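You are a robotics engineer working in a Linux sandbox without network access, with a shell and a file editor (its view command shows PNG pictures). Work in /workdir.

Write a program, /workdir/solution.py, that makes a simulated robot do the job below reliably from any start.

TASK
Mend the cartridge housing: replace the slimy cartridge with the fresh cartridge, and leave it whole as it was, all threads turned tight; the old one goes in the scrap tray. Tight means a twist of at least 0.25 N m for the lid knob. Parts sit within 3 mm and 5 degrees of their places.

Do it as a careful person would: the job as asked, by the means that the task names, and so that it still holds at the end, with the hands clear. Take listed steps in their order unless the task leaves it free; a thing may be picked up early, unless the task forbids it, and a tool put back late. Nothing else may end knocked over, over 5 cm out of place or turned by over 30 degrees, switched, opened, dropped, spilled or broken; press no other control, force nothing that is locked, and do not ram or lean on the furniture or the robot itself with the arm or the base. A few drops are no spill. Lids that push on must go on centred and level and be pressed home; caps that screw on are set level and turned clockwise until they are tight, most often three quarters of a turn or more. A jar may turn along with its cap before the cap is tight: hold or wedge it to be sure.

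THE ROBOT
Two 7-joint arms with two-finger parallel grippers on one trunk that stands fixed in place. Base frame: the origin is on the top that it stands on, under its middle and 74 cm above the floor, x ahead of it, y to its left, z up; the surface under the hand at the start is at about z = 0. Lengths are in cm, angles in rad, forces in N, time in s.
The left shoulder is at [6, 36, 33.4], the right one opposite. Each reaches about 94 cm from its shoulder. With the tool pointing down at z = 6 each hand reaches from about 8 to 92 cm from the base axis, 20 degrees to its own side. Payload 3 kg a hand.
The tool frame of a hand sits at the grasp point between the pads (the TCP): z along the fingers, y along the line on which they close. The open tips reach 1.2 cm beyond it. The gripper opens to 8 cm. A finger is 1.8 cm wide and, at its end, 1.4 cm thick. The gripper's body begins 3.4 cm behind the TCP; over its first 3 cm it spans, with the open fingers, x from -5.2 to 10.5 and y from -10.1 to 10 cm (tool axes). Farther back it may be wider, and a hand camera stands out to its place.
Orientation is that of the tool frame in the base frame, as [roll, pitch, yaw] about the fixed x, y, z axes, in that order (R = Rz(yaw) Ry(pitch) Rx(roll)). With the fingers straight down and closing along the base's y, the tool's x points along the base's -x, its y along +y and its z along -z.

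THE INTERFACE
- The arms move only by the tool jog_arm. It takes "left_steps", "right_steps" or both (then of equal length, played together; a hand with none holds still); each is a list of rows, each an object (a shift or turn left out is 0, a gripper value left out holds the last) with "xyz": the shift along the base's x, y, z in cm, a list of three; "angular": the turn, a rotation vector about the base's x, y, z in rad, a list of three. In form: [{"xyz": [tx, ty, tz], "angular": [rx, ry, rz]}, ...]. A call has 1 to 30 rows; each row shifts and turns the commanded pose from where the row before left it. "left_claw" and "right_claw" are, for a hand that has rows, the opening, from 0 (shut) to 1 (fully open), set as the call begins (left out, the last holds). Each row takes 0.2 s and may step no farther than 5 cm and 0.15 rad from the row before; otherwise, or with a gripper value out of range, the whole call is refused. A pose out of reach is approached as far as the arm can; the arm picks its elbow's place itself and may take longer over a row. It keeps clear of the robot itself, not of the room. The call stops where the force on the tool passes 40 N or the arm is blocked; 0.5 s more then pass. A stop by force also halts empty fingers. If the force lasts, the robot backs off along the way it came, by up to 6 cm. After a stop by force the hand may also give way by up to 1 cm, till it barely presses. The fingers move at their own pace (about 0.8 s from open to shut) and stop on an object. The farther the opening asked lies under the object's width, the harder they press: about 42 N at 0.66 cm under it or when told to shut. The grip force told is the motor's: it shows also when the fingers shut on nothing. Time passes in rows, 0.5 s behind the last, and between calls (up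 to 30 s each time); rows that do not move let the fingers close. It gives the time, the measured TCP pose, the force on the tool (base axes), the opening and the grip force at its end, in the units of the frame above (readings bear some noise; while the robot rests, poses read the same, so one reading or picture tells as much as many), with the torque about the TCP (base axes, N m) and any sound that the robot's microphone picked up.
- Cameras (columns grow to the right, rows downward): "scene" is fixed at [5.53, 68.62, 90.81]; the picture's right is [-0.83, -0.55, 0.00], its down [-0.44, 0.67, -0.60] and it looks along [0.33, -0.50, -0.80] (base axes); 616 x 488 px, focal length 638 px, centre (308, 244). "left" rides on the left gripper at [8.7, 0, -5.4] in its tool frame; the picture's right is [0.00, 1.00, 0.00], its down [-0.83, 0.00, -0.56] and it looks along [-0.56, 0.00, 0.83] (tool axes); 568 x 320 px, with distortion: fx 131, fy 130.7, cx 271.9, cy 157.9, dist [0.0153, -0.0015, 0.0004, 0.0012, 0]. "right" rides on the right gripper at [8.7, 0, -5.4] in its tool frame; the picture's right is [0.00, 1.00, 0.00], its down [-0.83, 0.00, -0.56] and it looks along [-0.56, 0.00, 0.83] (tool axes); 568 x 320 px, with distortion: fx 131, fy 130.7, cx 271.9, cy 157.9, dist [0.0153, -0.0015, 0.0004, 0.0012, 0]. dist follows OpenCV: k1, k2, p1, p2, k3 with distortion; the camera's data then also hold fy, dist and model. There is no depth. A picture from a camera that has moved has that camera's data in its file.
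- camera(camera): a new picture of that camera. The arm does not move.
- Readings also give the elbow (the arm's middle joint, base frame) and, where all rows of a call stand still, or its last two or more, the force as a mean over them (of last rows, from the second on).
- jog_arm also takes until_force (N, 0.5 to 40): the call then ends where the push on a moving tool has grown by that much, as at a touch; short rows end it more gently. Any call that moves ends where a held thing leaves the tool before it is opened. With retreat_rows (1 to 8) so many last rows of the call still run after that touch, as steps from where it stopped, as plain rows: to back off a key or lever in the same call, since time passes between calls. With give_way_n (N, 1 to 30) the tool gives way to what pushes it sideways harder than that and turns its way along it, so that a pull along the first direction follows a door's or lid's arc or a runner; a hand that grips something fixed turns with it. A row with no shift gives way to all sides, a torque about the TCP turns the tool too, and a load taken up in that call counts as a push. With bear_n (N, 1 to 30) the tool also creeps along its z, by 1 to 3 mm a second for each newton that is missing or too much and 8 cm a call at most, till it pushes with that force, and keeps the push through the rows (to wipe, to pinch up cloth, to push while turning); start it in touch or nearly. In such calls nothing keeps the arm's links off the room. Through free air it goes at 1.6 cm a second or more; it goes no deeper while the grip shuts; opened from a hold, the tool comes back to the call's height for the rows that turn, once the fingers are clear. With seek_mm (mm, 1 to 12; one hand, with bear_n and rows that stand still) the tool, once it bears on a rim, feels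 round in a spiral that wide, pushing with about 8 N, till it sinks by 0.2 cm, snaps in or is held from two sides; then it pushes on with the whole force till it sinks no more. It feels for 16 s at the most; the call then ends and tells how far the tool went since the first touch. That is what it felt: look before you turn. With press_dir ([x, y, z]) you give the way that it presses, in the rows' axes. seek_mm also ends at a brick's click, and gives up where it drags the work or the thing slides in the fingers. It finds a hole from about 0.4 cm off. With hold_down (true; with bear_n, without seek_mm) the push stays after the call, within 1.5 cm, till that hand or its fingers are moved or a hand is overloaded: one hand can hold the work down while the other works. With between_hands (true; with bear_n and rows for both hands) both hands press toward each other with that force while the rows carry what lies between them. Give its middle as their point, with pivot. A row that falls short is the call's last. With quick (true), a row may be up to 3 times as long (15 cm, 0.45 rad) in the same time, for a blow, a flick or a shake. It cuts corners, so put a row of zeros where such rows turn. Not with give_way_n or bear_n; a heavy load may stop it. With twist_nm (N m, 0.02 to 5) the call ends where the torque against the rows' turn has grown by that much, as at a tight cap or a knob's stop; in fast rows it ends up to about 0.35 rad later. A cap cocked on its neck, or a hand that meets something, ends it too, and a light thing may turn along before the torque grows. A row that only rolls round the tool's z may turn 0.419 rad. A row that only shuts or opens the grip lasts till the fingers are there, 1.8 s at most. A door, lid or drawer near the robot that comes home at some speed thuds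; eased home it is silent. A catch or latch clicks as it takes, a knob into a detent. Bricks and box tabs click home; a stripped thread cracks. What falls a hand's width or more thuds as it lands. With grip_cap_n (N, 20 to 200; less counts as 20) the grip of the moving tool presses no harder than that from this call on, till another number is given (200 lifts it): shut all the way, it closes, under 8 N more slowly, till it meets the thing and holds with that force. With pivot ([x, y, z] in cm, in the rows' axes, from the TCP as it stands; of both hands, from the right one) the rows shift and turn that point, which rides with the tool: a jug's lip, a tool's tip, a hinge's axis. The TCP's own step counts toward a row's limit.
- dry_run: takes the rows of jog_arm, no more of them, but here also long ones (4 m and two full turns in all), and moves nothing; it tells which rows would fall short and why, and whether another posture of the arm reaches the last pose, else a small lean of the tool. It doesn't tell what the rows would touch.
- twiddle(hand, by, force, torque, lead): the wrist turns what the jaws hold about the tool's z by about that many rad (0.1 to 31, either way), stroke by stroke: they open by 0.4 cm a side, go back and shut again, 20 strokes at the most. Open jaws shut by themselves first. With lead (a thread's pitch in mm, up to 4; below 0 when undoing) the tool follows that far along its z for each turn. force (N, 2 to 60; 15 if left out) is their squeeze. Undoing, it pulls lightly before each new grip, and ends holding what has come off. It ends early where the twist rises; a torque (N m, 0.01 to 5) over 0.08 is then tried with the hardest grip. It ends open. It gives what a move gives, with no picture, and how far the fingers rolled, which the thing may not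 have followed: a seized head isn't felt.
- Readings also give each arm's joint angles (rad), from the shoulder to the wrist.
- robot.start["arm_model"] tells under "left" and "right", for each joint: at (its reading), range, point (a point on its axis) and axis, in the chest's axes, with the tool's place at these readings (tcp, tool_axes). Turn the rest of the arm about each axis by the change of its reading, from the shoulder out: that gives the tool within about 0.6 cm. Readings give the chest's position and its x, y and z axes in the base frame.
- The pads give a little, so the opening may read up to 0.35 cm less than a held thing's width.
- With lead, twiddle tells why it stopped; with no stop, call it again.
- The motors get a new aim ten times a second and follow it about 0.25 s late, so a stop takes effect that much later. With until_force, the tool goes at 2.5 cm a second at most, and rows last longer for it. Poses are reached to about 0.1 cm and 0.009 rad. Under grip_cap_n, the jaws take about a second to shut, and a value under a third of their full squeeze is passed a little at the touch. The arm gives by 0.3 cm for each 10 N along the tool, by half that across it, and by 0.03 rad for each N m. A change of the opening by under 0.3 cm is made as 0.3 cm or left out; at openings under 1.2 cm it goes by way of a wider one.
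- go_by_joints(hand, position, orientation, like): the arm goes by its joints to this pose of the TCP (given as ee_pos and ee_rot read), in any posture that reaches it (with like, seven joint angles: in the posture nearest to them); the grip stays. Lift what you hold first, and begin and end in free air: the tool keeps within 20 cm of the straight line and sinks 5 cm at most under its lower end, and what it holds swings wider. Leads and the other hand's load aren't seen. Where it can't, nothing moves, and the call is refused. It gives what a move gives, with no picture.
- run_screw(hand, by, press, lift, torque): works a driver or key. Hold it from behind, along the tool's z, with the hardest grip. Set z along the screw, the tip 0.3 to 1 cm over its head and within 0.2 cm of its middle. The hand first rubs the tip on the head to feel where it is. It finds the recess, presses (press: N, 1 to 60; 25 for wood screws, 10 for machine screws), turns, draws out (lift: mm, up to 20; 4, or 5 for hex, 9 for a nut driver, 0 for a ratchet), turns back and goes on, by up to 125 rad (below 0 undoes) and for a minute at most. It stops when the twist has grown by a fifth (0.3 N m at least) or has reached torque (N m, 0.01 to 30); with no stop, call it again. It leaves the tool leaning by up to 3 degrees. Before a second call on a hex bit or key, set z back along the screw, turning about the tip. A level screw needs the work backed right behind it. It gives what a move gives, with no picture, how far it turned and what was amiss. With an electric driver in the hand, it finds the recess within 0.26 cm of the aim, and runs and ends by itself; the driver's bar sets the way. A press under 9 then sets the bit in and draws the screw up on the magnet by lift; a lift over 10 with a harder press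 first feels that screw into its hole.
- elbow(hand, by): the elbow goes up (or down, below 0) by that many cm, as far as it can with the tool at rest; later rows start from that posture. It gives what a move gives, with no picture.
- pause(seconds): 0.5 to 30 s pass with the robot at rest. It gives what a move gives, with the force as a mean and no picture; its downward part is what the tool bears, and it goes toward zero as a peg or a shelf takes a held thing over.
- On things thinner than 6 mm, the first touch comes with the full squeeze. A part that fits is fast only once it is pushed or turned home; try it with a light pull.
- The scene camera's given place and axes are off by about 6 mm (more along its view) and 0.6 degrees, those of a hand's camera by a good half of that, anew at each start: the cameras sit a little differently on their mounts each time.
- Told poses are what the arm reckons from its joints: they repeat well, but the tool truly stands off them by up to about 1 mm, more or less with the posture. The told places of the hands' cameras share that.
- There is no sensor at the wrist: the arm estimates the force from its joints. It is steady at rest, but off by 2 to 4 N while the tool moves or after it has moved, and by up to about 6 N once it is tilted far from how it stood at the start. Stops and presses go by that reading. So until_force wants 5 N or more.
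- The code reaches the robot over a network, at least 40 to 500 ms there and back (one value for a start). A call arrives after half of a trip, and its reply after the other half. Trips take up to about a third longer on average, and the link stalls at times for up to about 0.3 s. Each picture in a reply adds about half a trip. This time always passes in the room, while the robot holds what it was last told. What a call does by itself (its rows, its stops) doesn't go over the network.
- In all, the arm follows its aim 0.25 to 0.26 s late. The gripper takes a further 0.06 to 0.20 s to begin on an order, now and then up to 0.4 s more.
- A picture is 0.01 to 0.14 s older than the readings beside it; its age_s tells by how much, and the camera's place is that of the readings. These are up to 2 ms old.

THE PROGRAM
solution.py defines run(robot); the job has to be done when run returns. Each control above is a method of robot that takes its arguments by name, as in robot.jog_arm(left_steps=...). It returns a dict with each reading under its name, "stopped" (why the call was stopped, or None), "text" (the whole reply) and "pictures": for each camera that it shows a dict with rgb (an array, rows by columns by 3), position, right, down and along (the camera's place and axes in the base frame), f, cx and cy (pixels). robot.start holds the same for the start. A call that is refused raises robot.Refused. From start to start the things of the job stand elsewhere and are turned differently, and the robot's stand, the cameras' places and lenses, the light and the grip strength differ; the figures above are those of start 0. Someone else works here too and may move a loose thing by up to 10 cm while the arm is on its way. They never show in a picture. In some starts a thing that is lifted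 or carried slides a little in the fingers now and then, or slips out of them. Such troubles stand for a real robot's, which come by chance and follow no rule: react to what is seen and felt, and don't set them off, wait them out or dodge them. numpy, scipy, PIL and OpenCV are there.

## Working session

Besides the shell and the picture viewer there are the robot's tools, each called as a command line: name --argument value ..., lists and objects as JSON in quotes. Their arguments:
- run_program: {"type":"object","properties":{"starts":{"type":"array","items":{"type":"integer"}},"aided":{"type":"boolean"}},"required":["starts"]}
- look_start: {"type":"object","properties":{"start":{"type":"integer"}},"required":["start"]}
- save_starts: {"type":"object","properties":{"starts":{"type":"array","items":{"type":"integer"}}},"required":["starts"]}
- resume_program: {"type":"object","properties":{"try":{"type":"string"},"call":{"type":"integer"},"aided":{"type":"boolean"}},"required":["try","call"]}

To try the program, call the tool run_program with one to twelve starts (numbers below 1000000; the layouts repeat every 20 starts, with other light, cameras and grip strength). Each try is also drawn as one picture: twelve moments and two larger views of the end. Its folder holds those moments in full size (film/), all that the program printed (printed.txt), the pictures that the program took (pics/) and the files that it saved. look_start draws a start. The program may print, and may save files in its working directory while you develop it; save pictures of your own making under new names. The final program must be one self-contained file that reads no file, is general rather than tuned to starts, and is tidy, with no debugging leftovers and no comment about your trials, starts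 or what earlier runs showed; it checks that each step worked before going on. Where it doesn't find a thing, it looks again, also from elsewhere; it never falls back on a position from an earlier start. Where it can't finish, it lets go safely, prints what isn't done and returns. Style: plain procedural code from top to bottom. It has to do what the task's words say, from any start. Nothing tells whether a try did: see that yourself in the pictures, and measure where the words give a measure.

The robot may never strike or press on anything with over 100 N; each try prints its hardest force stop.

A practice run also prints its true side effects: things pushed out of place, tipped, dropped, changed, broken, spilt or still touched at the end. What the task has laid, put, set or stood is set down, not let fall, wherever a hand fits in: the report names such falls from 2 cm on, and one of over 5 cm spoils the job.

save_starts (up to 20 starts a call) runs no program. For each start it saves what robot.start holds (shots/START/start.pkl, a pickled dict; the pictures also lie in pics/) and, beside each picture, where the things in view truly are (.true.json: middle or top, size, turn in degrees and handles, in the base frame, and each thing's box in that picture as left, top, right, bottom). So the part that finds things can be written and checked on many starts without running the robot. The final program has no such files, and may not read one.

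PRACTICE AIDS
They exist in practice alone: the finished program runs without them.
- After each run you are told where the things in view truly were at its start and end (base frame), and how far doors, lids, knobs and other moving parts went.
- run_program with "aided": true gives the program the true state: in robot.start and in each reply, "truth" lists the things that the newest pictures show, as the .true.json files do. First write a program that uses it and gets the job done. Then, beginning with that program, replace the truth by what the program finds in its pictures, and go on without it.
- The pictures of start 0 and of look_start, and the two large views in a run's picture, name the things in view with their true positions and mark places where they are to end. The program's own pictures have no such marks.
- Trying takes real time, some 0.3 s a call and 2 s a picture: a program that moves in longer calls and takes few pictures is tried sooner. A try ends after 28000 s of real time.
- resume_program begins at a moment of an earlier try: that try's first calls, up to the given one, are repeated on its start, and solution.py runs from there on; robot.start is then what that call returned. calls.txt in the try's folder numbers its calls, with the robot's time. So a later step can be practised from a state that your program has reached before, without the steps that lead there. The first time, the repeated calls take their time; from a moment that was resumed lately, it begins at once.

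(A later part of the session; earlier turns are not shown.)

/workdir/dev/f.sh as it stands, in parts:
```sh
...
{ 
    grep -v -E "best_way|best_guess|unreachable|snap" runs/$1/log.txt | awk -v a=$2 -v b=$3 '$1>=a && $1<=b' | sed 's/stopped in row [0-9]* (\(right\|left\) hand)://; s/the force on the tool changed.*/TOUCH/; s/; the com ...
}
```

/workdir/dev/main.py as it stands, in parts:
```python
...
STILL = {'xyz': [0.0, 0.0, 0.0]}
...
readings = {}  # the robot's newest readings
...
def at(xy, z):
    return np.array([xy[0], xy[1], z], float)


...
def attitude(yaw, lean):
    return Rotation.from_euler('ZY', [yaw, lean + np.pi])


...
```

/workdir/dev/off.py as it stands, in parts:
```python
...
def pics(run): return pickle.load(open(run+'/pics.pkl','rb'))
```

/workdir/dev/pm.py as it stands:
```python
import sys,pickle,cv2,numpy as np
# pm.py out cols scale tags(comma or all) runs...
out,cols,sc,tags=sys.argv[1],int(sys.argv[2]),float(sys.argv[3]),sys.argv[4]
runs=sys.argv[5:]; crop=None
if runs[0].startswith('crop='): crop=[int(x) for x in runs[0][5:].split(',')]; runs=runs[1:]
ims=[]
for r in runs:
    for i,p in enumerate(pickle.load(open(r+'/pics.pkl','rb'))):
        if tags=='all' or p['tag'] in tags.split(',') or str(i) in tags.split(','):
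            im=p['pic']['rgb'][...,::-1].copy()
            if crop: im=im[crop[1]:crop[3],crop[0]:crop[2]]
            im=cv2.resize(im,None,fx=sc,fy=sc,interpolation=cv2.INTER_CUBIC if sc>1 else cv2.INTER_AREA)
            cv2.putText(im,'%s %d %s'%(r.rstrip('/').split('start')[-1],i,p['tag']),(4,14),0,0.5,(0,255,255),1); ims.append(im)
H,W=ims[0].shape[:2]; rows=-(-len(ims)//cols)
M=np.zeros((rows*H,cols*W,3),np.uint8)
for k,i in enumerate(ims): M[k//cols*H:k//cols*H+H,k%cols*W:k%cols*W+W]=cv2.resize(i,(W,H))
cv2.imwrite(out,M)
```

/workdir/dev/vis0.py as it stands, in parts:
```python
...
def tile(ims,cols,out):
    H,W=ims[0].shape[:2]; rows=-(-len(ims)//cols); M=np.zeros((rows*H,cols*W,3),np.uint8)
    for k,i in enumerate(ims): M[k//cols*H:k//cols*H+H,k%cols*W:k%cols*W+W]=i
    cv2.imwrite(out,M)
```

run_program --starts '[0,1,2,3,4,5,7,9,11,13,15,16]' --aided true

```text
start 0: the program ran to its end; ended at 357 s after 127 calls; force stops 0; side effects: cf old was dropped, not set down; picture: runs/025_start0/film.png
truly, at the start (base frame, cm): fresh cartridge middle [24.7, -15.4, 6.3], turned 170.0 degrees; housing lid middle [35.0, 10.0, 15.6], turned -90.0 degrees; lid knob middle [35.0, 10.0, 19.9], turned -90.0 degrees; scrap top [37.7, 37.7, 0.4], turned -98.0 degrees; leaflet middle [60.5, 34.2, 13.3], turned -85.0 degrees; scrap tray middle [37.7, 37.7, 1.5], turned -98.0 degrees; housing tank middle [35.0, 10.0, 9.9], turned -90.0 degrees
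truly, at the end (base frame, cm): fresh cartridge middle [24.7, -15.4, 6.3], turned 170.0 degrees; housing lid middle [41.5, -19.3, 2.9], turned -75.0 degrees; lid knob middle [39.1, -4.3, 1.4], turned -16.0 degrees; slimy cartridge middle [33.4, 28.9, 4.8], turned -177.0 degrees; scrap top [37.9, 40.5, 0.4], turned -102.0 degrees
t183 DROP knob at 15.0 from the housing
t288 DROP old cartridge at 5.4 from the housing
Stopped: the old cartridge is not to be found. Not done: scrap the old cartridge, put the fresh cartridge in, put the lid on, turn the knob tight.
end t357

start 1: the program ran to its end; ended at 569 s after 250 calls; force stops 0; side effects: none; picture: runs/025_start1/film.png
truly, at the start (base frame, cm): fresh cartridge middle [42.3, -32.7, 6.3], turned -35.0 degrees; housing lid middle [35.0, 0.0, 15.6], turned -90.0 degrees; lid knob middle [35.0, 0.0, 19.9], turned -90.0 degrees; scrap top [30.9, 29.1, 0.4], turned -72.0 degrees; leaflet middle [59.2, 17.7, 13.3], turned -84.0 degrees; scrap tray middle [30.9, 29.1, 1.5], turned -72.0 degrees
truly, at the end (base frame, cm): fresh cartridge middle [41.9, -32.8, 6.3], turned -36.0 degrees; housing lid middle [35.0, 0.0, 15.6], turned -90.0 degrees; lid knob middle [50.0, -33.8, 1.9], turned 96.0 degrees; scrap top [30.9, 29.1, 0.4], turned -72.0 degrees
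t182 DROP knob at 7.7 from the housing
t248 study knob tilt 48 true (55, [50.0, -33.8, 1.9])
t298 study knob tilt 48 true (55, [50.0, -33.8, 1.9])
t350 study knob tilt 48 true (55, [50.0, -33.8, 1.9])
t400 study knob tilt 48 true (55, [50.0, -33.8, 1.9])
t452 study knob tilt 48 true (55, [50.0, -33.8, 1.9])
t503 study knob tilt 48 true (55, [50.0, -33.8, 1.9])
t555 study knob tilt 48 true (55, [50.0, -33.8, 1.9])
Stopped: the knob does not stand upright. Not done: take the knob off, take the lid off, scrap the old cartridge, put the fresh cartridge in, put the lid on, turn the knob tight.
end t569

start 2: the program ran to its end; ended at 717 s after 332 calls; force stops 0; side effects: cf old was dropped, not set down; picture: runs/025_start2/film.png
truly, at the start (base frame, cm): fresh cartridge middle [29.5, -30.2, 6.3], turned -85.0 degrees; housing lid middle [35.0, 0.0, 15.6], turned -90.0 degrees; lid knob middle [35.0, 0.0, 19.9], turned -90.0 degrees; scrap top [34.3, 28.6, 0.4], turned -71.0 degrees; leaflet middle [67.6, 23.0, 13.3], turned -84.0 degrees; housing tank middle [35.0, 0.0, 9.9], turned -90.0 degrees
truly, at the end (base frame, cm): fresh cartridge middle [29.5, -30.2, 6.3], turned -85.0 degrees; housing lid middle [48.9, -35.4, 2.9], turned -95.0 degrees; lid knob middle [47.5, -8.9, 1.4], turned -15.0 degrees; slimy cartridge middle [27.6, 31.9, 7.2], turned -98.0 degrees; scrap top [34.2, 28.8, 0.4], turned -72.0 degrees
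t184 DROP knob at 10.5 from the housing
t251 study knob tilt 180 true (168, [44.7, -5.7, 1.9])
t282 set_down knob failed, holds True, at [42.79, -16.6, 21.97], 18.3 from the housing
t288 set_down knob failed, holds False, at [52.77, -10.56, 14.82], 20.6 from the housing
t339 study knob tilt 48 true (55, [57.7, -2.9, 1.9])
t426 set_down lid failed, holds False, at [47.27, -31.5, 26.3], 34.0 from the housing
t485 DROP old cartridge at 2.9 from the housing
t551 study old cartridge tilt None true (66, [27.6, 31.9, 7.2])
t576 study old cartridge tilt None true (66, [27.6, 31.9, 7.2])
t602 study old cartridge tilt None true (66, [27.6, 31.9, 7.2])
t629 study old cartridge tilt None true (66, [27.6, 31.9, 7.2])
t655 study old cartridge tilt None true (66, [27.6, 31.9, 7.2])
t681 study old cartridge tilt None true (66, [27.6, 31.9, 7.2])
t710 study old cartridge tilt None true (66, [27.6, 31.9, 7.2])
Stopped: the old cartridge does not stand upright. Not done: scrap the old cartridge, put the fresh cartridge in, put the lid on, turn the knob tight.
end t716

start 3: the program ran to its end; ended at 505 s after 201 calls; force stops 0; side effects: cf old was dropped, not set down; picture: runs/025_start3/film.png
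truly, at the start (base frame, cm): fresh cartridge middle [28.9, -19.4, 6.3], turned -129.0 degrees; housing lid middle [25.0, 5.0, 15.6], turned -90.0 degrees; lid knob middle [25.0, 5.0, 19.9], turned -90.0 degrees; scrap top [24.9, 33.4, 0.4], turned -105.0 degrees; leaflet middle [48.6, 28.9, 13.3], turned -90.0 degrees
truly, at the end (base frame, cm): fresh cartridge middle [18.8, -22.7, 4.6], turned -163.0 degrees; housing lid middle [46.0, -22.0, 2.9], turned -105.0 degrees; lid knob middle [39.2, -8.1, 1.4], turned 24.0 degrees; slimy cartridge middle [27.7, 35.4, 6.7], turned -110.0 degrees; scrap top [25.2, 33.9, 0.4], turned -104.0 degrees
t185 DROP knob at 7.6 from the housing
t250 study knob tilt 90 true (90, [47.2, -27.8, 2.2])
t385 DROP old cartridge at 2.7 from the housing
t457 DROP fresh cartridge at 2.2 from the housing
Stopped: the fresh cartridge is not to be found. Not done: put the fresh cartridge in, put the lid on, turn the knob tight.
end t505

start 4: the program ran to its end; ended at 359 s after 121 calls; force stops 0; side effects: cf old was dropped, not set down; picture: runs/025_start4/film.png
truly, at the start (base frame, cm): fresh cartridge middle [13.4, -12.9, 6.3], turned 24.0 degrees; housing lid middle [30.0, 5.0, 15.6], turned -90.0 degrees; lid knob middle [30.0, 5.0, 19.9], turned -90.0 degrees; scrap top [29.7, 32.2, 0.4], turned -66.0 degrees; leaflet middle [53.7, 21.5, 13.3], turned -96.0 degrees; scrap tray middle [29.7, 32.2, 1.5], turned -66.0 degrees; housing tank middle [30.0, 5.0, 9.9], turned -90.0 degrees
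truly, at the end (base frame, cm): fresh cartridge middle [13.4, -12.9, 6.3], turned 24.0 degrees; housing lid middle [40.1, -23.7, 2.9], turned -90.0 degrees; lid knob middle [33.2, -9.6, 1.4], turned -56.0 degrees; slimy cartridge middle [37.9, 16.7, 4.8], turned 52.0 degrees; scrap top [29.7, 32.2, 0.4], turned -66.0 degrees
t179 DROP knob at 15.0 from the housing
t288 DROP old cartridge at 3.7 from the housing
Stopped: the old cartridge is not to be found. Not done: scrap the old cartridge, put the fresh cartridge in, put the lid on, turn the knob tight.
end t359

start 5: the program ran to its end; ended at 704 s after 402 calls; force stops 0; side effects: cf old was dropped, not set down; picture: runs/025_start5/film.png
truly, at the start (base frame, cm): fresh cartridge middle [34.5, -32.9, 6.3], turned -110.0 degrees; housing lid middle [25.0, -10.0, 15.6], turned -90.0 degrees; lid knob middle [25.0, -10.0, 19.9], turned -90.0 degrees; scrap top [25.0, 19.9, 0.4], turned -92.0 degrees; leaflet middle [52.4, 25.3, 13.3], turned -101.0 degrees
truly, at the end (base frame, cm): fresh cartridge middle [34.5, -32.9, 6.3], turned -110.0 degrees; housing lid middle [50.3, -12.9, 2.9], turned -90.0 degrees; lid knob middle [39.4, -23.8, 1.4], turned 113.0 degrees; slimy cartridge middle [26.8, 8.6, 4.9], turned -8.0 degrees; scrap top [25.1, 20.8, 0.4], turned -90.0 degrees
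t186 DROP knob at 1.0 from the housing
t236 study knob tilt 48 true (56, [60.7, -24.3, 1.9])
t375 DROP old cartridge at 8.9 from the housing
t451 study old cartridge tilt None true (87, [26.8, 8.6, 4.9])
t521 study old cartridge tilt None true (87, [26.8, 8.6, 4.9])
t556 study old cartridge tilt None true (87, [26.8, 8.6, 4.9])
t591 study old cartridge tilt None true (87, [26.8, 8.6, 4.9])
t626 study old cartridge tilt None true (87, [26.8, 8.6, 4.9])
t661 study old cartridge tilt None true (87, [26.8, 8.6, 4.9])
t696 study old cartridge tilt None true (87, [26.8, 8.6, 4.9])
Stopped: the old cartridge does not stand upright. Not done: scrap the old cartridge, put the fresh cartridge in, put the lid on, turn the knob tight.
end t704

start 7: the program ran to its end; ended at 731 s after 253 calls; force stops 0; side effects: none; picture: runs/025_start7/film.png
truly, at the start (base frame, cm): fresh cartridge middle [33.3, -26.4, 6.3], turned -5.0 degrees; housing lid middle [35.0, -5.0, 15.6], turned -90.0 degrees; lid knob middle [35.0, -5.0, 19.9], turned -90.0 degrees; scrap top [30.5, 22.1, 0.4], turned -82.0 degrees; leaflet middle [65.6, 21.1, 13.3], turned -96.0 degrees
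truly, at the end (base frame, cm): fresh cartridge middle [33.3, -26.4, 6.3], turned -5.0 degrees; housing lid middle [35.0, -5.0, 15.6], turned -90.0 degrees; lid knob middle [53.6, -23.9, 1.4], turned 163.0 degrees; scrap top [30.5, 22.1, 0.4], turned -82.0 degrees
t195 DROP knob at 16.0 from the housing
t285 study knob tilt 180 true (180, [53.6, -23.9, 1.4])
t358 study knob tilt 180 true (180, [53.6, -23.9, 1.4])
t425 study knob tilt 180 true (180, [53.6, -23.9, 1.4])
t500 study knob tilt 180 true (180, [53.6, -23.9, 1.4])
t571 study knob tilt 180 true (180, [53.6, -23.9, 1.4])
t638 study knob tilt 180 true (180, [53.6, -23.9, 1.4])
t709 study knob tilt 180 true (180, [53.6, -23.9, 1.4])
Stopped: the knob does not stand upright. Not done: take the knob off, take the lid off, scrap the old cartridge, put the fresh cartridge in, put the lid on, turn the knob tight.
end t730

start 9: the program ran to its end; ended at 612 s after 298 calls; force stops 0; side effects: cf old was dropped, not set down; picture: runs/025_start9/film.png
truly, at the start (base frame, cm): fresh cartridge middle [24.5, -37.9, 6.3], turned 1.0 degrees; housing lid middle [25.0, -10.0, 15.6], turned -90.0 degrees; lid knob middle [25.0, -10.0, 19.9], turned -90.0 degrees; scrap top [20.0, 11.5, 0.4], turned -95.0 degrees
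truly, at the end (base frame, cm): fresh cartridge middle [24.5, -37.9, 6.3], turned 1.0 degrees; housing lid middle [50.8, -12.2, 2.9], turned -90.0 degrees; lid knob middle [41.0, -23.6, 1.4], turned 88.0 degrees; slimy cartridge middle [17.0, 15.9, 5.0], turned 170.0 degrees; scrap top [19.1, 14.6, 0.4], turned -101.0 degrees
t184 DROP knob at 3.8 from the housing
t234 study knob tilt 90 true (90, [43.9, -25.7, 2.2])
t520 DROP old cartridge at 2.9 from the housing
Stopped: the old cartridge is not to be found. Not done: scrap the old cartridge, put the fresh cartridge in, put the lid on, turn the knob tight.
end t612

start 11: the program ran to its end; ended at 682 s after 264 calls; force stops 2, the hardest at 40 N; side effects: none; picture: runs/025_start11/film.png
truly, at the start (base frame, cm): fresh cartridge middle [26.9, -27.2, 6.3], turned 101.0 degrees; housing lid middle [25.0, 0.0, 15.6], turned -90.0 degrees; lid knob middle [25.0, 0.0, 19.9], turned -90.0 degrees; scrap top [25.6, 30.0, 0.4], turned -119.0 degrees; leaflet middle [50.4, 23.3, 13.3], turned -92.0 degrees
truly, at the end (base frame, cm): fresh cartridge middle [26.9, -27.2, 6.3], turned 101.0 degrees; housing lid middle [25.0, 0.0, 15.6], turned -90.0 degrees; lid knob middle [19.9, -21.3, 2.2], turned 38.0 degrees; scrap top [25.6, 30.0, 0.4], turned -119.0 degrees
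t199 DROP knob at 5.7 from the housing
t250 study knob tilt 90 true (90, [19.9, -21.3, 2.2])
t316 study knob tilt 90 true (90, [19.9, -21.3, 2.2])
t383 study knob tilt 90 true (90, [19.9, -21.3, 2.2])
t450 study knob tilt 90 true (90, [19.9, -21.3, 2.2])
t517 study knob tilt 90 true (90, [19.9, -21.3, 2.2])
t584 study knob tilt 90 true (90, [19.9, -21.3, 2.2])
t653 study knob tilt 90 true (90, [19.9, -21.3, 2.2])
Stopped: the knob does not stand upright. Not done: take the knob off, take the lid off, scrap the old cartridge, put the fresh cartridge in, put the lid on, turn the knob tight.
end t682

start 13: the program ran to its end; ended at 691 s after 244 calls; force stops 0; side effects: none; picture: runs/025_start13/film.png
truly, at the start (base frame, cm): fresh cartridge middle [34.5, -23.4, 6.3], turned 20.0 degrees; housing lid middle [35.0, 5.0, 15.6], turned -90.0 degrees; lid knob middle [35.0, 5.0, 19.9], turned -90.0 degrees; scrap top [36.6, 29.5, 0.4], turned -85.0 degrees; leaflet middle [57.2, 44.1, 13.3], turned -93.0 degrees; housing tank middle [35.0, 5.0, 9.9], turned -90.0 degrees; scrap tray middle [36.6, 29.5, 1.5], turned -85.0 degrees
truly, at the end (base frame, cm): fresh cartridge middle [34.5, -23.4, 6.3], turned 20.0 degrees; housing lid middle [35.0, 5.0, 15.6], turned -90.0 degrees; lid knob middle [41.2, -1.3, 2.7], turned -75.0 degrees; scrap top [36.6, 29.5, 0.4], turned -85.0 degrees
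t180 DROP knob at 5.6 from the housing
t241 study knob tilt 48 true (55, [41.2, -1.3, 2.7])
t310 study knob tilt 48 true (55, [41.2, -1.3, 2.7])
t384 study knob tilt 48 true (55, [41.2, -1.3, 2.7])
t452 study knob tilt 48 true (55, [41.2, -1.3, 2.7])
t520 study knob tilt 48 true (55, [41.2, -1.3, 2.7])
t595 study knob tilt 48 true (55, [41.2, -1.3, 2.7])
t666 study knob tilt 48 true (55, [41.2, -1.3, 2.7])
Stopped: the knob does not stand upright. Not done: take the knob off, take the lid off, scrap the old cartridge, put the fresh cartridge in, put the lid on, turn the knob tight.
end t691

start 15: the program ran to its end; ended at 394 s after 134 calls; force stops 0; side effects: cf old was dropped, not set down; picture: runs/025_start15/film.png
truly, at the start (base frame, cm): fresh cartridge middle [20.0, -26.5, 6.3], turned -61.0 degrees; housing lid middle [30.0, 0.0, 15.6], turned -90.0 degrees; lid knob middle [30.0, 0.0, 19.9], turned -90.0 degrees; scrap top [25.0, 28.8, 0.4], turned -95.0 degrees; leaflet middle [57.1, 26.1, 13.3], turned -103.0 degrees
truly, at the end (base frame, cm): fresh cartridge middle [20.0, -26.5, 6.3], turned -61.0 degrees; housing lid middle [50.8, -9.6, 2.9], turned -41.0 degrees; lid knob middle [37.3, -17.4, 1.4], turned -9.0 degrees; slimy cartridge middle [21.8, 16.8, 4.9], turned 171.0 degrees; scrap top [25.0, 28.9, 0.4], turned -95.0 degrees
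t337 DROP old cartridge at 8.5 from the housing
Stopped: the old cartridge is not to be found. Not done: scrap the old cartridge, put the fresh cartridge in, put the lid on, turn the knob tight.
end t394

start 16: the program ran to its end; ended at 668 s after 259 calls; force stops 1, the hardest at 40 N; side effects: none; picture: runs/025_start16/film.png
truly, at the start (base frame, cm): housing lid middle [20.0, 0.0, 15.6], turned -90.0 degrees; lid knob middle [20.0, 0.0, 19.9], turned -90.0 degrees; scrap top [20.8, 29.6, 0.4], turned -89.0 degrees; leaflet middle [50.0, 22.5, 13.3], turned -96.0 degrees
truly, at the end (base frame, cm): fresh cartridge middle [24.6, -24.4, 6.3], turned -40.0 degrees; housing lid middle [20.0, 0.0, 15.6], turned -90.0 degrees; lid knob middle [43.0, -23.9, 1.4], turned 166.0 degrees; scrap top [20.8, 29.6, 0.4], turned -89.0 degrees
t190 DROP knob at 12.5 from the housing
t268 study knob tilt 180 true (180, [43.0, -23.9, 1.4])
t328 study knob tilt 180 true (180, [43.0, -23.9, 1.4])
t396 study knob tilt 180 true (180, [43.0, -23.9, 1.4])
t456 study knob tilt 180 true (180, [43.0, -23.9, 1.4])
t517 study knob tilt 180 true (180, [43.0, -23.9, 1.4])
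t582 study knob tilt 180 true (180, [43.0, -23.9, 1.4])
t643 study knob tilt 180 true (180, [43.0, -23.9, 1.4])
Stopped: the knob does not stand upright. Not done: take the knob off, take the lid off, scrap the old cartridge, put the fresh cartridge in, put the lid on, turn the knob tight.
end t668
```

```bash
cd /workdir; g(){ echo "== $1"; awk -v a=$2 -v b=$3 '$1>=a && $1<=b' runs/025_start$1/log.txt | grep -v -E "snap|best_guess|measure|feel_down" | sed 's/stopped in row [0-9]* (\(right\|left\) hand)://; s/the force on the tool changed.*/TOUCH/; s/; the comm.*//' | awk '/unreachable/{n++; if(n<4)print; next}{if(n>3)print "   ..."n; n=0; print}' | cut -c1-250; }; g 1 248 266; g 7 285 310;  g 16 268 290; g 11 250 280; g 13 241 275; declare -f g | sed 's/025_start\$1/$R"_start"$1/' > dev/g.sh
```

```text
== 1
 255.4      move  right (([49.88, -33.98, 2.37],0.90,-0.04)) 1.00 -> False at ([49.96, -33.96, 11.73],0.90,-0.04) j56 [-0.042, 0.398] gap 7.14 F [0.2, 0.1, 2.0]  TOUCH
 256.7      move  right (([49.88, -33.98, 2.37],0.90,-0.04)) 1.00 -> False at ([49.92, -33.97, 11.71],0.90,-0.04) j56 [-0.04, 0.398] gap 7.14 F [0.3, 0.2, 2.4]  TOUCH
 256.7    surround -> False at ([49.92, -33.97, 11.71],0.90,-0.04) j56 [-0.04, 0.398] gap 7.14 F [0.3, 0.2, 2.4]  TOUCH
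 258.3   pick -> False at ([49.85, -33.98, 16.67],0.91,-0.04) j56 [0.075, 0.536] gap 7.17 F [-0.7, -0.3, -1.1]  thud
 258.3  shift -> False 
 258.3  > find  knob None
 258.3   best_way  right  None 0.91 -> (([49.85, -33.98, 17.0],0.91,-0.04),([52.96, -30.65, 17.0],0.79,0.71),([52.96, -30.65, 10.02],0.79,0.71)) 
 265.4   best_way  right  None 0.79 -> (([52.96, -30.67, 17.0],0.79,0.71),([52.14, -31.86, 17.0],0.79,0.71),([52.14, -31.86, 10.02],0.79,0.71)) 
== 7
 285.3   lie_of (pic,pic,pic) knob [53.5, -24.0, 0.0] -> ([53.6, -23.97, 2.7],[0.0, 0.0, -1.0],0.97) 
 285.3  study -> [0.0, 0.0, -1.0] foot [53.6, -23.97, 2.7] tilt 180 centre err [0.0, -0.07, -0.1] true tilt 180
 285.3  free_spot right knob -> [45.5, -20.5, 0.0] 
 285.3  > shift  right knob [45.5, -20.5, 0.0] [0.0, 0.0, -1.0]
 285.3   > pick  right knob [0.0, 0.0, -1.0]
 285.3    > surround  right knob [0.0, 0.0, -1.0]
 285.3     best_way  right  knob 0.82 -> (([53.38, -11.9, 21.5],1.57,0.71),([53.88, -24.12, 21.5],2.62,-0.45),([53.88, -24.12, 0.7],2.62,-0.45),([53.88, -24.12, 22.7],2.62,-0.45)) 
 301.2      move  right (([53.88, -24.12, 0.7],2.62,-0.45)) 1.00 -> False at ([53.88, -24.05, 1.67],2.62,-0.45) j56 [-0.077, 0.789] gap 7.16 F [-2.5, 1.1, 0.8]  TOUCH
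 302.6      move  right (([53.88, -24.12, 0.7],2.62,-0.45)) 1.00 -> False at ([53.88, -24.08, 1.65],2.63,-0.45) j56 [-0.077, 0.787] gap 7.17 F [-1.6, -0.1, 0.4]  TOUCH
 302.6    surround -> False at ([53.88, -24.08, 1.65],2.63,-0.45) j56 [-0.077, 0.787] gap 7.17 F [-1.6, -0.1, 0.4]  TOUCH
 304.6   pick -> False at ([54.07, -24.23, 6.62],2.63,-0.45) j56 [-0.037, 0.885] gap 7.16 F [-2.5, 1.3, -1.1]  thud
 304.6  shift -> False 
 304.6  > find  knob None
 304.6   best_way  right  None 2.63 -> (([54.07, -24.23, 17.0],2.63,-0.45),([53.6, -20.94, 17.0],1.57,0.71),([53.6, -20.94, 10.02],1.57,0.71)) 
== 16
 279.6      move  right (([43.31, -23.66, 0.75],0.52,0.80)) 1.00 -> False at ([43.39, -23.75, 1.5],0.52,0.80) j56 [-0.382, 1.26] gap 7.18 F [2.0, 4.8, 2.4]  TOUCH
 280.6      move  right (([43.31, -23.66, 0.75],0.52,0.80)) 1.00 -> False at ([43.39, -23.75, 1.5],0.52,0.80) j56 [-0.38, 1.26] gap 7.18 F [1.1, 5.0, 1.9]  TOUCH
 280.6    surround -> False at ([43.39, -23.75, 1.5],0.52,0.80) j56 [-0.38, 1.26] gap 7.18 F [1.1, 5.0, 1.9]  TOUCH
 282.3   pick -> False at ([43.85, -23.51, 6.49],0.52,0.80) j56 [-0.326, 1.342] gap 7.18 F [1.3, 3.5, 0.8]  thud
 282.3  shift -> False 
 282.3  > find  knob None
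 282.3   best_way  right  None 0.52 -> (([43.85, -23.51, 17.0],0.52,0.80),([45.45, -22.42, 17.0],0.52,0.71),([45.45, -22.42, 10.02],0.52,0.71)) 
 288.4   best_way  right  None 0.52 -> (([45.46, -22.42, 17.0],0.52,0.71),([45.37, -22.49, 17.0],0.52,0.71),([45.37, -22.49, 10.02],0.52,0.71)) 
== 11
 265.1      move  right (([19.28, -20.28, 2.29],2.22,0.80)) 1.00 -> False at ([19.3, -20.2, 4.47],2.22,0.80) j56 [-0.855, 0.763] gap 7.14 F [0.6, 0.3, -3.2]  TOUCH
 266.4      move  right (([19.28, -20.28, 2.29],2.22,0.80)) 1.00 -> False at ([19.3, -20.19, 4.42],2.22,0.80) j56 [-0.857, 0.763] gap 7.14 F [0.9, 1.0, -2.3]  TOUCH
 266.4    surround -> False at ([19.3, -20.19, 4.42],2.22,0.80) j56 [-0.857, 0.763] gap 7.14 F [0.9, 1.0, -2.3]  TOUCH
 268.3   pick -> False at ([18.98, -19.81, 9.49],2.22,0.80) j56 [-0.798, 0.979] gap 7.14 F [-1.0, -0.4, -3.5]  thud
 268.3  shift -> False 
 268.3  > find  knob None
 268.3   best_way  right  None 2.22 -> (([18.98, -19.81, 17.0],2.22,0.80),([19.32, -19.68, 17.0],2.09,0.71),([19.32, -19.68, 10.02],2.09,0.71)) 
 275.2   best_way  right  None 2.09 -> (([19.27, -19.68, 21.5],2.09,0.71),([18.24, -18.38, 21.5],2.09,0.71),([18.24, -18.38, 20.02],2.09,0.71)) 
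== 13
 241.1   lie_of (pic,pic,pic) knob [41.25, -1.75, 0.0] -> ([40.12, -1.05, 1.09],[0.67, -0.32, 0.67],0.92) 
 241.1  study -> [0.67, -0.32, 0.67] foot [40.12, -1.05, 1.09] tilt 48 centre err [-0.14, -0.2, -0.68] true tilt 55
 241.1  free_spot right knob -> [46.0, -10.5, 0.0] 
 241.1  > shift  right knob [46.0, -10.5, 0.0] [0.67, -0.32, 0.67]
 241.1   > pick  right knob [0.67, -0.32, 0.67]
 241.1    > surround  right knob [0.67, -0.32, 0.67]
 241.1     best_way  right  knob 0.95 -> (([49.76, 6.73, 22.7],0.78,0.71),([41.97, -1.93, 22.7],-0.44,0.80),([41.97, -1.93, 2.42],-0.44,0.80),([41.97, -1.93, 24.42],-0.44,0.80)) 
 255.3      move  right (([41.97, -1.93, 2.42],-0.44,0.80)) 1.00 -> False at ([42.01, -1.87, 3.87],-0.44,0.80) j56 [1.189, 1.501] gap 7.15 F [0.6, -2.0, -0.1]  TOUCH
 256.5      move  right (([41.97, -1.93, 2.42],-0.44,0.80)) 1.00 -> False at ([42.01, -1.84, 3.85],-0.44,0.80) j56 [1.192, 1.504] gap 7.15 F [0.9, -0.5, -1.4]  TOUCH
 256.5    surround -> False at ([42.01, -1.84, 3.85],-0.44,0.80) j56 [1.192, 1.504] gap 7.15 F [0.9, -0.5, -1.4]  TOUCH
 258.2     ELBOW {'hand': 'right', 'by': 30} [18.19, -12.49, 52.49] ([42.52, -2.11, 8.86],-0.44,0.80)
 259.8   pick -> False at ([42.52, -2.13, 8.87],-0.44,0.80) j56 [0.853, 1.307] gap 7.15 F [0.5, -0.9, -2.0]  thud
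 259.8  shift -> False 
 259.8  > find  knob None
 259.8   best_way  right  None -0.44 -> (([42.52, -2.13, 22.7],-0.44,0.80),([43.15, -1.05, 26.22],0.00,0.71),([43.15, -1.05, 26.22],0.00,0.71)) 
 263.2   best_way  right  None -0.01 -> (([43.16, -1.0, 26.22],-0.01,0.72),([44.18, -2.28, 22.7],-0.26,0.71),([44.18, -2.28, 10.02],-0.26,0.71)) 
 272.2   best_way  right  None -0.26 -> (([44.13, -2.3, 22.7],-0.26,0.71),([44.18, -2.53, 22.7],-0.26,0.71),([44.18, -2.53, 10.02],-0.26,0.71)) 
```

```bash
cd /workdir && cat dev/g.sh | head -5; grep -h "study ->" runs/025_start*/log.txt | cut -c1-150 | awk '{k=$10 $11 $12; print}' | awk 'NR%3==1'; grep -n -E "study ->|surround ->|best_way  right  knob" runs/025_start11/log.txt | cut -c1-220 | head -14; grep snap runs/025_start11/log.txt | awk '$1>200 && $1<252'; python dev/pm.py pics/m.png 3 1 8,9,10,11,12,13 runs/025_start11 runs/025_start13
```

```text
g () 
{ 
    echo "== $1";
    awk -v a=$2 -v b=$3 '$1>=a && $1<=b' runs/$R"_start"$1/log.txt | grep -v -E "snap|best_guess|measure|feel_down" | sed 's/stopped in row [0-9]* (\(right\|left\) hand)://; s/the force on the tool changed.*/TOUCH/; s/; the comm.*//' | awk '/unreachable/{n++; if(n<4)print; next}{if(n>3)print "   ..."n; n=0; print}' | cut -c1-250
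}
 247.5  study -> [-0.46, -0.58, 0.67] foot [50.82, -32.79, 1.03] tilt 48 centre err [0.17, 0.19, 0.07] true tilt 55
 400.2  study -> [-0.47, -0.58, 0.67] foot [50.89, -32.85, 1.02] tilt 48 centre err [0.24, 0.14, 0.06] true tilt 55
 554.6  study -> [-0.47, -0.58, 0.67] foot [50.86, -32.82, 1.02] tilt 48 centre err [0.2, 0.17, 0.06] true tilt 55
 382.7  study -> [-0.61, 0.79, 0.0] foot [20.82, -22.33, 2.29] tilt 90 centre err [0.07, 0.08, 0.09] true tilt 90
 583.8  study -> [-0.6, 0.8, 0.0] foot [20.82, -22.35, 2.3] tilt 90 centre err [0.07, 0.07, 0.1] true tilt 90
 309.6  study -> [0.69, -0.29, 0.67] foot [40.09, -1.1, 1.06] tilt 48 centre err [-0.15, -0.21, -0.7] true tilt 55
 519.7  study -> [0.68, -0.31, 0.67] foot [40.12, -1.06, 1.06] tilt 48 centre err [-0.14, -0.19, -0.7] true tilt 55
 267.6  study -> [0.0, 0.0, -1.0] foot [42.83, -23.94, 2.75] tilt 180 centre err [-0.17, -0.04, -0.05] true tilt 180
 456.1  study -> [0.0, 0.0, -1.0] foot [42.85, -23.94, 2.73] tilt 180 centre err [-0.15, -0.04, -0.07] true tilt 180
 642.8  study -> [0.0, 0.0, -1.0] foot [42.83, -23.94, 2.76] tilt 180 centre err [-0.17, -0.04, -0.04] true tilt 180
 551.1  study -> None 
 628.6  study -> None 
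 710.0  study -> None 
 450.8  study -> None 
 590.6  study -> None 
 695.8  study -> None 
 424.6  study -> [0.0, 0.0, -1.0] foot [53.71, -23.95, 2.7] tilt 180 centre err [0.11, -0.05, -0.1] true tilt 180
 638.2  study -> [0.0, 0.0, -1.0] foot [53.67, -23.97, 2.69] tilt 180 centre err [0.07, -0.07, -0.11] true tilt 180
33:  30.8     best_way  right  knob 1.09 -> (([23.46, 2.65, 26.21],2.09,0.72),([24.88, 0.05, 24.3],1.57,0.00),([24.88, 0.05, 20.5],1.57,0.00),([24.88, 0.05, 42.5],1.57,0.00)) 
35:  39.5    surround -> True at ([24.97, 0.1, 20.48],1.58,0.00) j56 [0.188, 0.686] gap 7.18 F [-2.0, 0.3, -1.8]  
68: 249.8  study -> [-0.61, 0.79, 0.0] foot [20.84, -22.31, 2.29] tilt 90 centre err [0.09, 0.1, 0.09] true tilt 90
73: 249.8     best_way  right  knob 1.09 -> (([31.37, -17.88, 21.5],0.26,0.71),([19.28, -20.28, 21.5],2.22,0.80),([19.28, -20.28, 2.29],2.22,0.80),([19.28, -20.28, 24.29],2.22,0.80)) 
77: 266.4    surround -> False at ([19.3, -20.19, 4.42],2.22,0.80) j56 [-0.857, 0.763] gap 7.14 F [0.9, 1.0, -2.3] stopped in row 2 (right hand): the force on the tool changed by as much as was asked; the commanded pose 
108: 315.8  study -> [-0.61, 0.8, 0.0] foot [20.82, -22.34, 2.3] tilt 90 centre err [0.07, 0.07, 0.1] true tilt 90
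116: 315.8     best_way  right  knob 1.09 -> (([31.36, -17.85, 21.5],0.27,0.72),([19.27, -20.3, 21.5],2.22,0.80),([19.27, -20.3, 2.3],2.22,0.80),([19.27, -20.3, 24.3],2.22,0.80)) 
120: 333.4    surround -> False at ([19.29, -20.4, 4.42],2.22,0.79) j56 [-0.846, 0.745] gap 7.14 F [-0.2, 0.9, -2.8] stopped in row 2 (right hand): the force on the tool changed by as much as was asked; the commanded pos
151: 382.7  study -> [-0.61, 0.79, 0.0] foot [20.82, -22.33, 2.29] tilt 90 centre err [0.07, 0.08, 0.09] true tilt 90
159: 382.7     best_way  right  knob 1.09 -> (([31.35, -18.03, 21.5],0.26,0.71),([19.26, -20.3, 21.5],2.22,0.80),([19.26, -20.3, 2.29],2.22,0.80),([19.26, -20.3, 24.29],2.22,0.80)) 
163: 400.4    surround -> False at ([19.29, -20.34, 4.43],2.22,0.80) j56 [-0.831, 0.74] gap 7.14 F [-0.3, 0.4, -4.4] stopped in row 2 (right hand): the force on the tool changed by as much as was asked; the commanded pos
194: 449.8  study -> [-0.61, 0.79, 0.0] foot [20.82, -22.34, 2.29] tilt 90 centre err [0.07, 0.07, 0.09] true tilt 90
202: 449.8     best_way  right  knob 1.09 -> (([31.42, -17.89, 21.5],0.26,0.72),([19.26, -20.31, 21.5],2.23,0.80),([19.26, -20.31, 2.29],2.23,0.80),([19.26, -20.31, 24.29],2.23,0.80)) 
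206: 467.5    surround -> False at ([19.16, -20.2, 4.32],2.23,0.79) j56 [-0.805, 0.719] gap 7.14 F [1.4, -0.8, 0.8] stopped in row 2 (right hand): the force on the tool changed by as much as was asked; the commanded pose
 208.2   snap 6 right [28.64, -4.5, 35.97] 2.63
 215.9   snap 7 right [19.42, -21.3, 29.88] 2.35
 218.8   snap 8 right [19.37, -21.28, 29.81] 2.36
 231.3   snap 9 right [28.1, -18.18, 19.9] 0.26
 240.6   snap 10 right [28.04, -18.21, 19.77] 0.26
 249.8   snap 11 right [28.11, -18.22, 19.87] 0.26
```

View /workdir/pics/m.png

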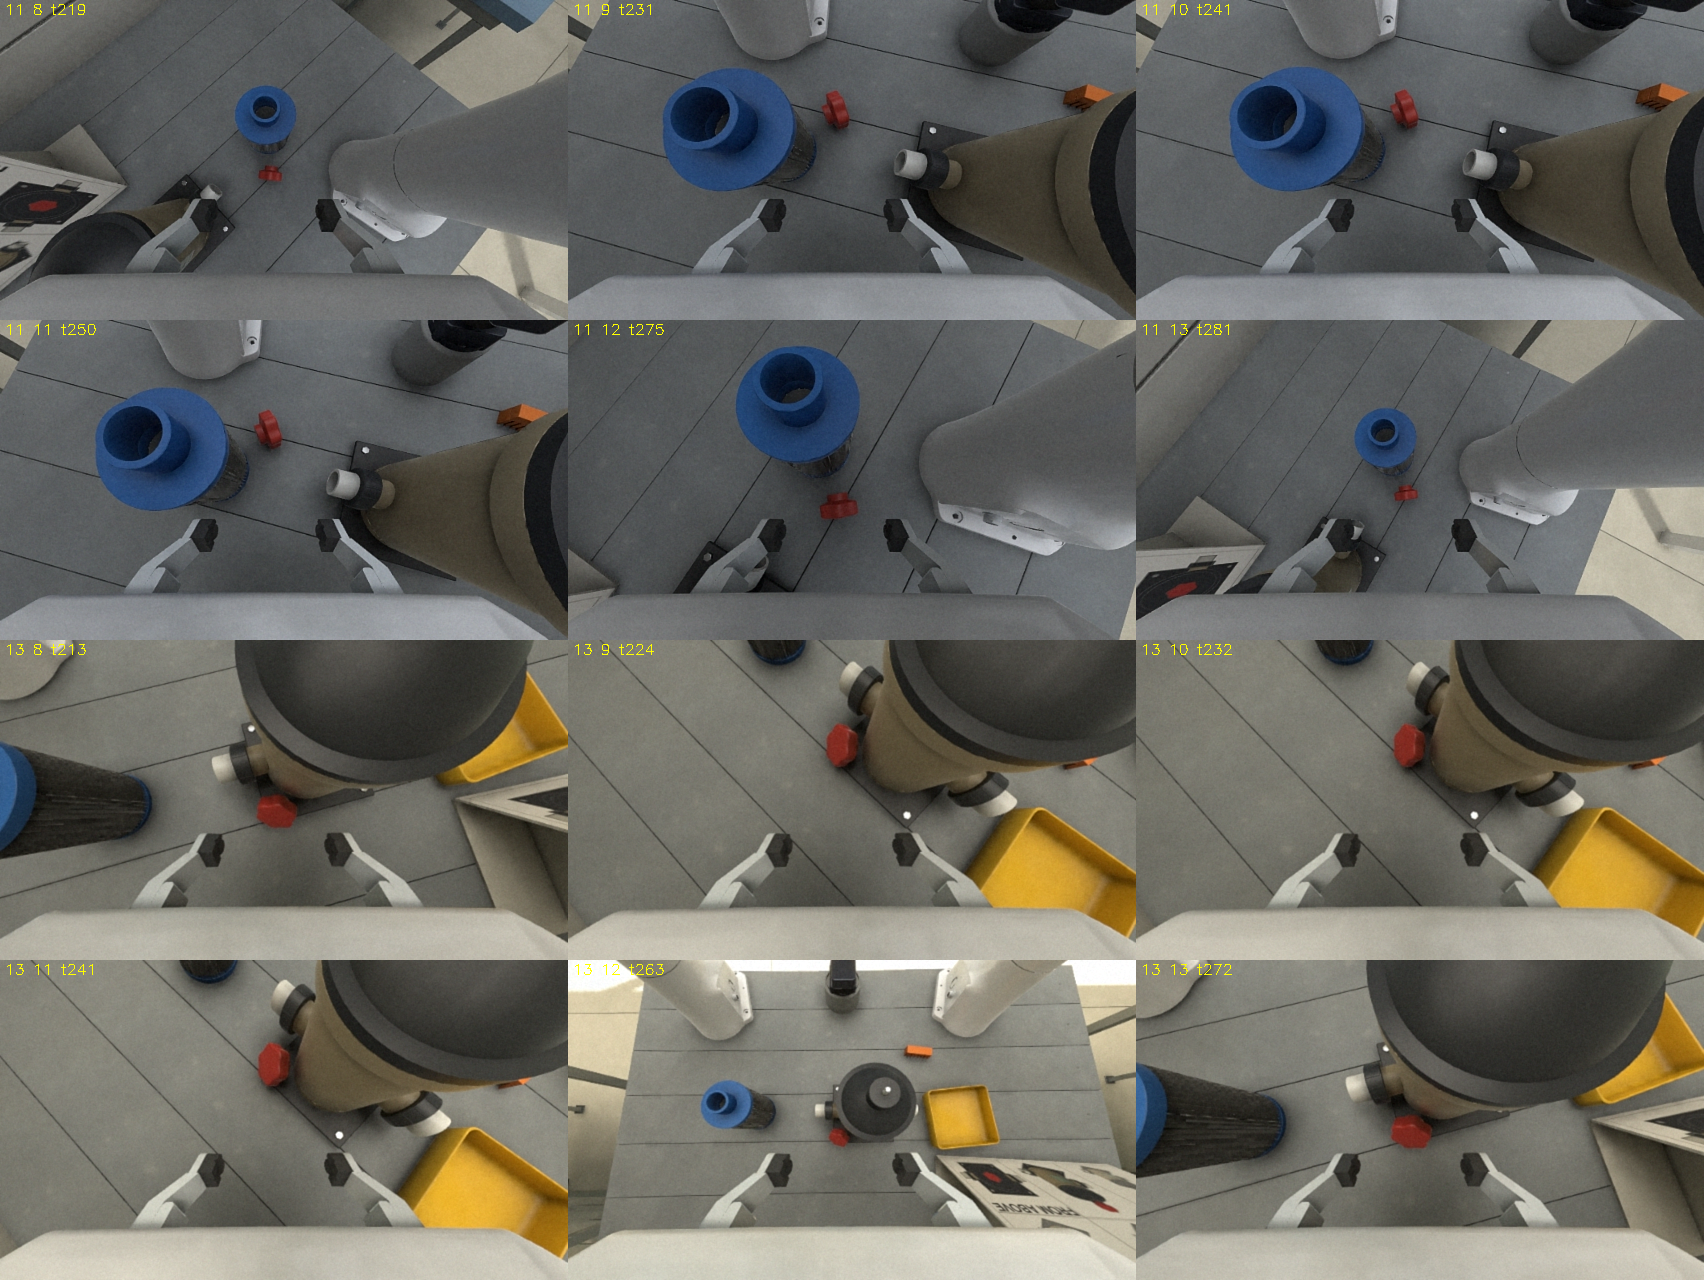

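```bash
cd /workdir && cat > /tmp/x.py <<'EOF'

def run(robot):
    readings.update(robot.start)
    h='right'; P=np.array([46.,-32,0])
    def goto(p,R):
        R0=Rotation.from_euler('xyz',readings[h+'_ee_rot']); p0=np.array(readings[h+'_ee_pos'])
        rv=(R*R0.inv()).as_rotvec(); n=int(max(np.linalg.norm(rv)/0.12,np.linalg.norm(p-p0)/3))+1
        rows=[{'xyz':((p-p0)/n).tolist(),'angular':(rv/n).tolist()}]*n+[STILL]*2
        readings.update(robot.jog_arm(right_steps=rows))
    def touch(R,z0,op):
        goto(at(P,z0+4),R); readings.update(robot.jog_arm(right_steps=[STILL]*4,right_claw=op/8))
        for k in range(4):
            readings.update(robot.jog_arm(right_steps=[{'xyz':[0,0,-0.4]}]*30,until_force=8))
            if readings['stopped']:
                readings.update(robot.jog_arm(right_steps=[{'xyz':[0,0,-0.2]}]*10,until_force=8))
                if readings['stopped']: break
        z=readings[h+'_ee_pos'][2]; s=(readings['stopped'] or '')[30:70]
        goto(at(P,z+6),R); return z,s
    goto(at(P,20),attitude(0.1,0))
    z=4
    for lean in (0,0.4,0.8,1.0,1.2,1.35):
        z,s=touch(attitude(0.1,lean),z+1,7.2); print('lean',lean,z,s)
    goto(at(P,20),attitude(0.1,0)); z=4
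    for lean in (0.3,0.45,0.6,0.8,1.0):
        goto(at(P,16),attitude(1.6,-lean)); z,s=touch(attitude(1.6,-lean),z+2,7.2); print('lean',-lean,z,s)
    for op in (7.2,0):
        goto(at(P,20),attitude(1.6,0)); z=4
        for roll in (0,0.3,0.6,0.9,1.1):
            z,s=touch(Rotation.from_rotvec(np.array([-np.sin(0.1),np.cos(0.1),0])*roll)*attitude(0.1+np.pi/2,0),z+3,op); print('roll',roll,op,z,s)
    goto(at(P,30),attitude(1.6,0))
EOF
cat dev/main.py /tmp/x.py > solution.py; head -8 runs/023_start0/calls.txt
```

```text
1 3.0 s jog_arm
2 3.1 s dry_run
3 6.1 s jog_arm
4 6.4 s camera
5 6.6 s dry_run
6 10.0 s jog_arm
7 10.1 s camera
8 10.6 s dry_run
```

run_program --starts '[0]' --aided true

```text
start 0: the program ran to its end; ended at 232 s after 115 calls; force stops 1, the hardest at 40 N; side effects: none; picture: runs/026_start0/film.png
truly, at the start (base frame, cm): fresh cartridge middle [24.7, -15.4, 6.3], turned 170.0 degrees; housing lid middle [35.0, 10.0, 15.6], turned -90.0 degrees; lid knob middle [35.0, 10.0, 19.9], turned -90.0 degrees; scrap top [37.7, 37.7, 0.4], turned -98.0 degrees; leaflet middle [60.5, 34.2, 13.3], turned -85.0 degrees; scrap tray middle [37.7, 37.7, 1.5], turned -98.0 degrees; housing tank middle [35.0, 10.0, 9.9], turned -90.0 degrees
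truly, at the end (base frame, cm): fresh cartridge middle [24.7, -15.4, 6.3], turned 170.0 degrees; housing lid middle [35.0, 10.0, 15.6], turned -90.0 degrees; lid knob middle [35.0, 10.0, 19.9], turned -90.0 degrees; scrap top [37.7, 37.7, 0.4], turned -98.0 degrees; leaflet middle [60.5, 34.2, 13.3], turned -85.0 degrees; scrap tray middle [37.7, 37.7, 1.5], turned -98.0 degrees
lean 0 1.26  the force on the tool changed by as muc
lean 0.4 1.54  the force on the tool changed by as muc
lean 0.8 1.52  the force on the tool changed by as muc
lean 1.0 1.96  the force on the tool changed by as muc
lean 1.2 3.26  the force on the tool changed by as muc
lean 1.35 4.1  the force on the tool changed by as muc
lean -0.3 1.47  the force on the tool changed by as muc
lean -0.45 1.54  the force on the tool changed by as muc
lean -0.6 1.55  the force on the tool changed by as muc
lean -0.8 3.36  the force on the tool changed by as muc
lean -1.0 5.45  the force on the tool changed by as muc
roll 0 7.2 1.25  the force on the tool changed by as muc
roll 0.3 7.2 2.69  the force on the tool changed by as muc
roll 0.6 7.2 3.88  the force on the tool changed by as muc
roll 0.9 7.2 5.21  the force on the tool changed by as muc
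roll 1.1 7.2 7.01  the force on the tool changed by as muc
roll 0 0 1.29  the force on the tool changed by as muc
roll 0.3 0 1.6  the force on the tool changed by as muc
roll 0.6 0 2.39  the force on the tool changed by as muc
roll 0.9 0 5.2  the force on the tool changed by as muc
roll 1.1 0 6.95  the force on the tool changed by as muc
```

```bash
cd /workdir && for s in 0 3 4 9 15; do echo == $s; grep -E "best_guess|snap" runs/025_start$s/log.txt | tail -14 | grep best_guess | cut -c1-120; done; python - <<'EOF'
import sys; sys.path.insert(0,'dev'); from off import *
ims=[]
for s in (0,3,4,9,15):
    P=pics('runs/025_start%d'%s)
    for p in (P[-7],P[-5],P[-1]): ims.append(p['pic']['rgb'][...,::-1].copy())
tile(ims,3,'pics/m.png')
EOF
```

```text
== 0
 298.5   best_guess (pic) old cartridge 25.00 -> (0.60,[26.0, 29.75, 0.0]) 
 304.4   best_guess (pic) old cartridge 25.00 -> (0.15,[31.0, 18.25, 0.0]) 
 316.5   best_guess (pic,pic) old cartridge 200.00 -> (0.31,[35.75, 27.0, 0.0]) 
 328.0   best_guess (pic) old cartridge 25.00 -> (0.22,[36.0, 29.0, 0.0]) 
 341.3   best_guess (pic,pic) old cartridge 200.00 -> (0.23,[33.5, 27.0, 0.0]) 
 352.7   best_guess (pic) old cartridge 25.00 -> (0.19,[34.0, 18.25, 0.0]) 
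== 3
 461.0    best_guess (pic) fresh cartridge 25.00 -> (0.55,[17.5, -20.5, 0.0]) 
 466.5    best_guess (pic) fresh cartridge 25.00 -> (0.22,[18.25, -21.5, 0.0]) 
 474.1    best_guess (pic,pic) fresh cartridge 200.00 -> (0.28,[20.25, -21.25, 0.0]) 
 483.3    best_guess (pic) fresh cartridge 25.00 -> (0.21,[18.75, -21.5, 0.0]) 
 491.2    best_guess (pic,pic) fresh cartridge 200.00 -> (0.26,[20.0, -17.75, 0.0]) 
 499.9    best_guess (pic) fresh cartridge 25.00 -> (0.23,[18.75, -21.0, 0.0]) 
== 4
 272.9   best_guess (pic) old cartridge 25.00 -> (0.98,[30.25, 5.0, 2.0]) 
 292.6   best_guess (pic) old cartridge 25.00 -> (0.23,[35.75, 16.0, 0.0]) 
 306.2   best_guess (pic,pic) old cartridge 200.00 -> (0.31,[40.25, 9.75, 0.0]) 
 325.1   best_guess (pic) old cartridge 25.00 -> (0.29,[44.25, 9.5, 0.0]) 
 341.1   best_guess (pic,pic) old cartridge 200.00 -> (0.28,[43.25, 9.5, 0.0]) 
 353.8   best_guess (pic) old cartridge 25.00 -> (0.24,[44.25, 10.0, 0.0]) 
== 9
 533.1   best_guess (pic) old cartridge 25.00 -> (0.45,[18.25, 14.75, 0.0]) 
 547.8   best_guess (pic) old cartridge 25.00 -> (0.25,[17.75, 17.0, 0.0]) 
 561.8   best_guess (pic,pic) old cartridge 200.00 -> (0.44,[17.75, 15.0, 0.0]) 
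 577.2   best_guess (pic) old cartridge 25.00 -> (0.30,[18.0, 17.0, 0.0]) 
 590.8   best_guess (pic,pic) old cartridge 200.00 -> (0.42,[17.75, 15.75, 0.0]) 
 606.0   best_guess (pic) old cartridge 25.00 -> (0.28,[18.0, 17.0, 0.0]) 
== 15
 322.7   best_guess (pic) old cartridge 25.00 -> (0.98,[30.0, 0.0, 2.0]) 
 343.5   best_guess (pic) old cartridge 25.00 -> (0.24,[24.25, 17.25, 0.0]) 
 356.3   best_guess (pic,pic) old cartridge 200.00 -> (0.28,[24.0, 14.5, 0.0]) 
 367.0   best_guess (pic) old cartridge 25.00 -> (0.18,[24.25, 5.75, 0.0]) 
 379.2   best_guess (pic,pic) old cartridge 200.00 -> (0.25,[22.5, 14.0, 0.0]) 
 389.6   best_guess (pic) old cartridge 25.00 -> (0.18,[24.5, 6.0, 0.0]) 
```

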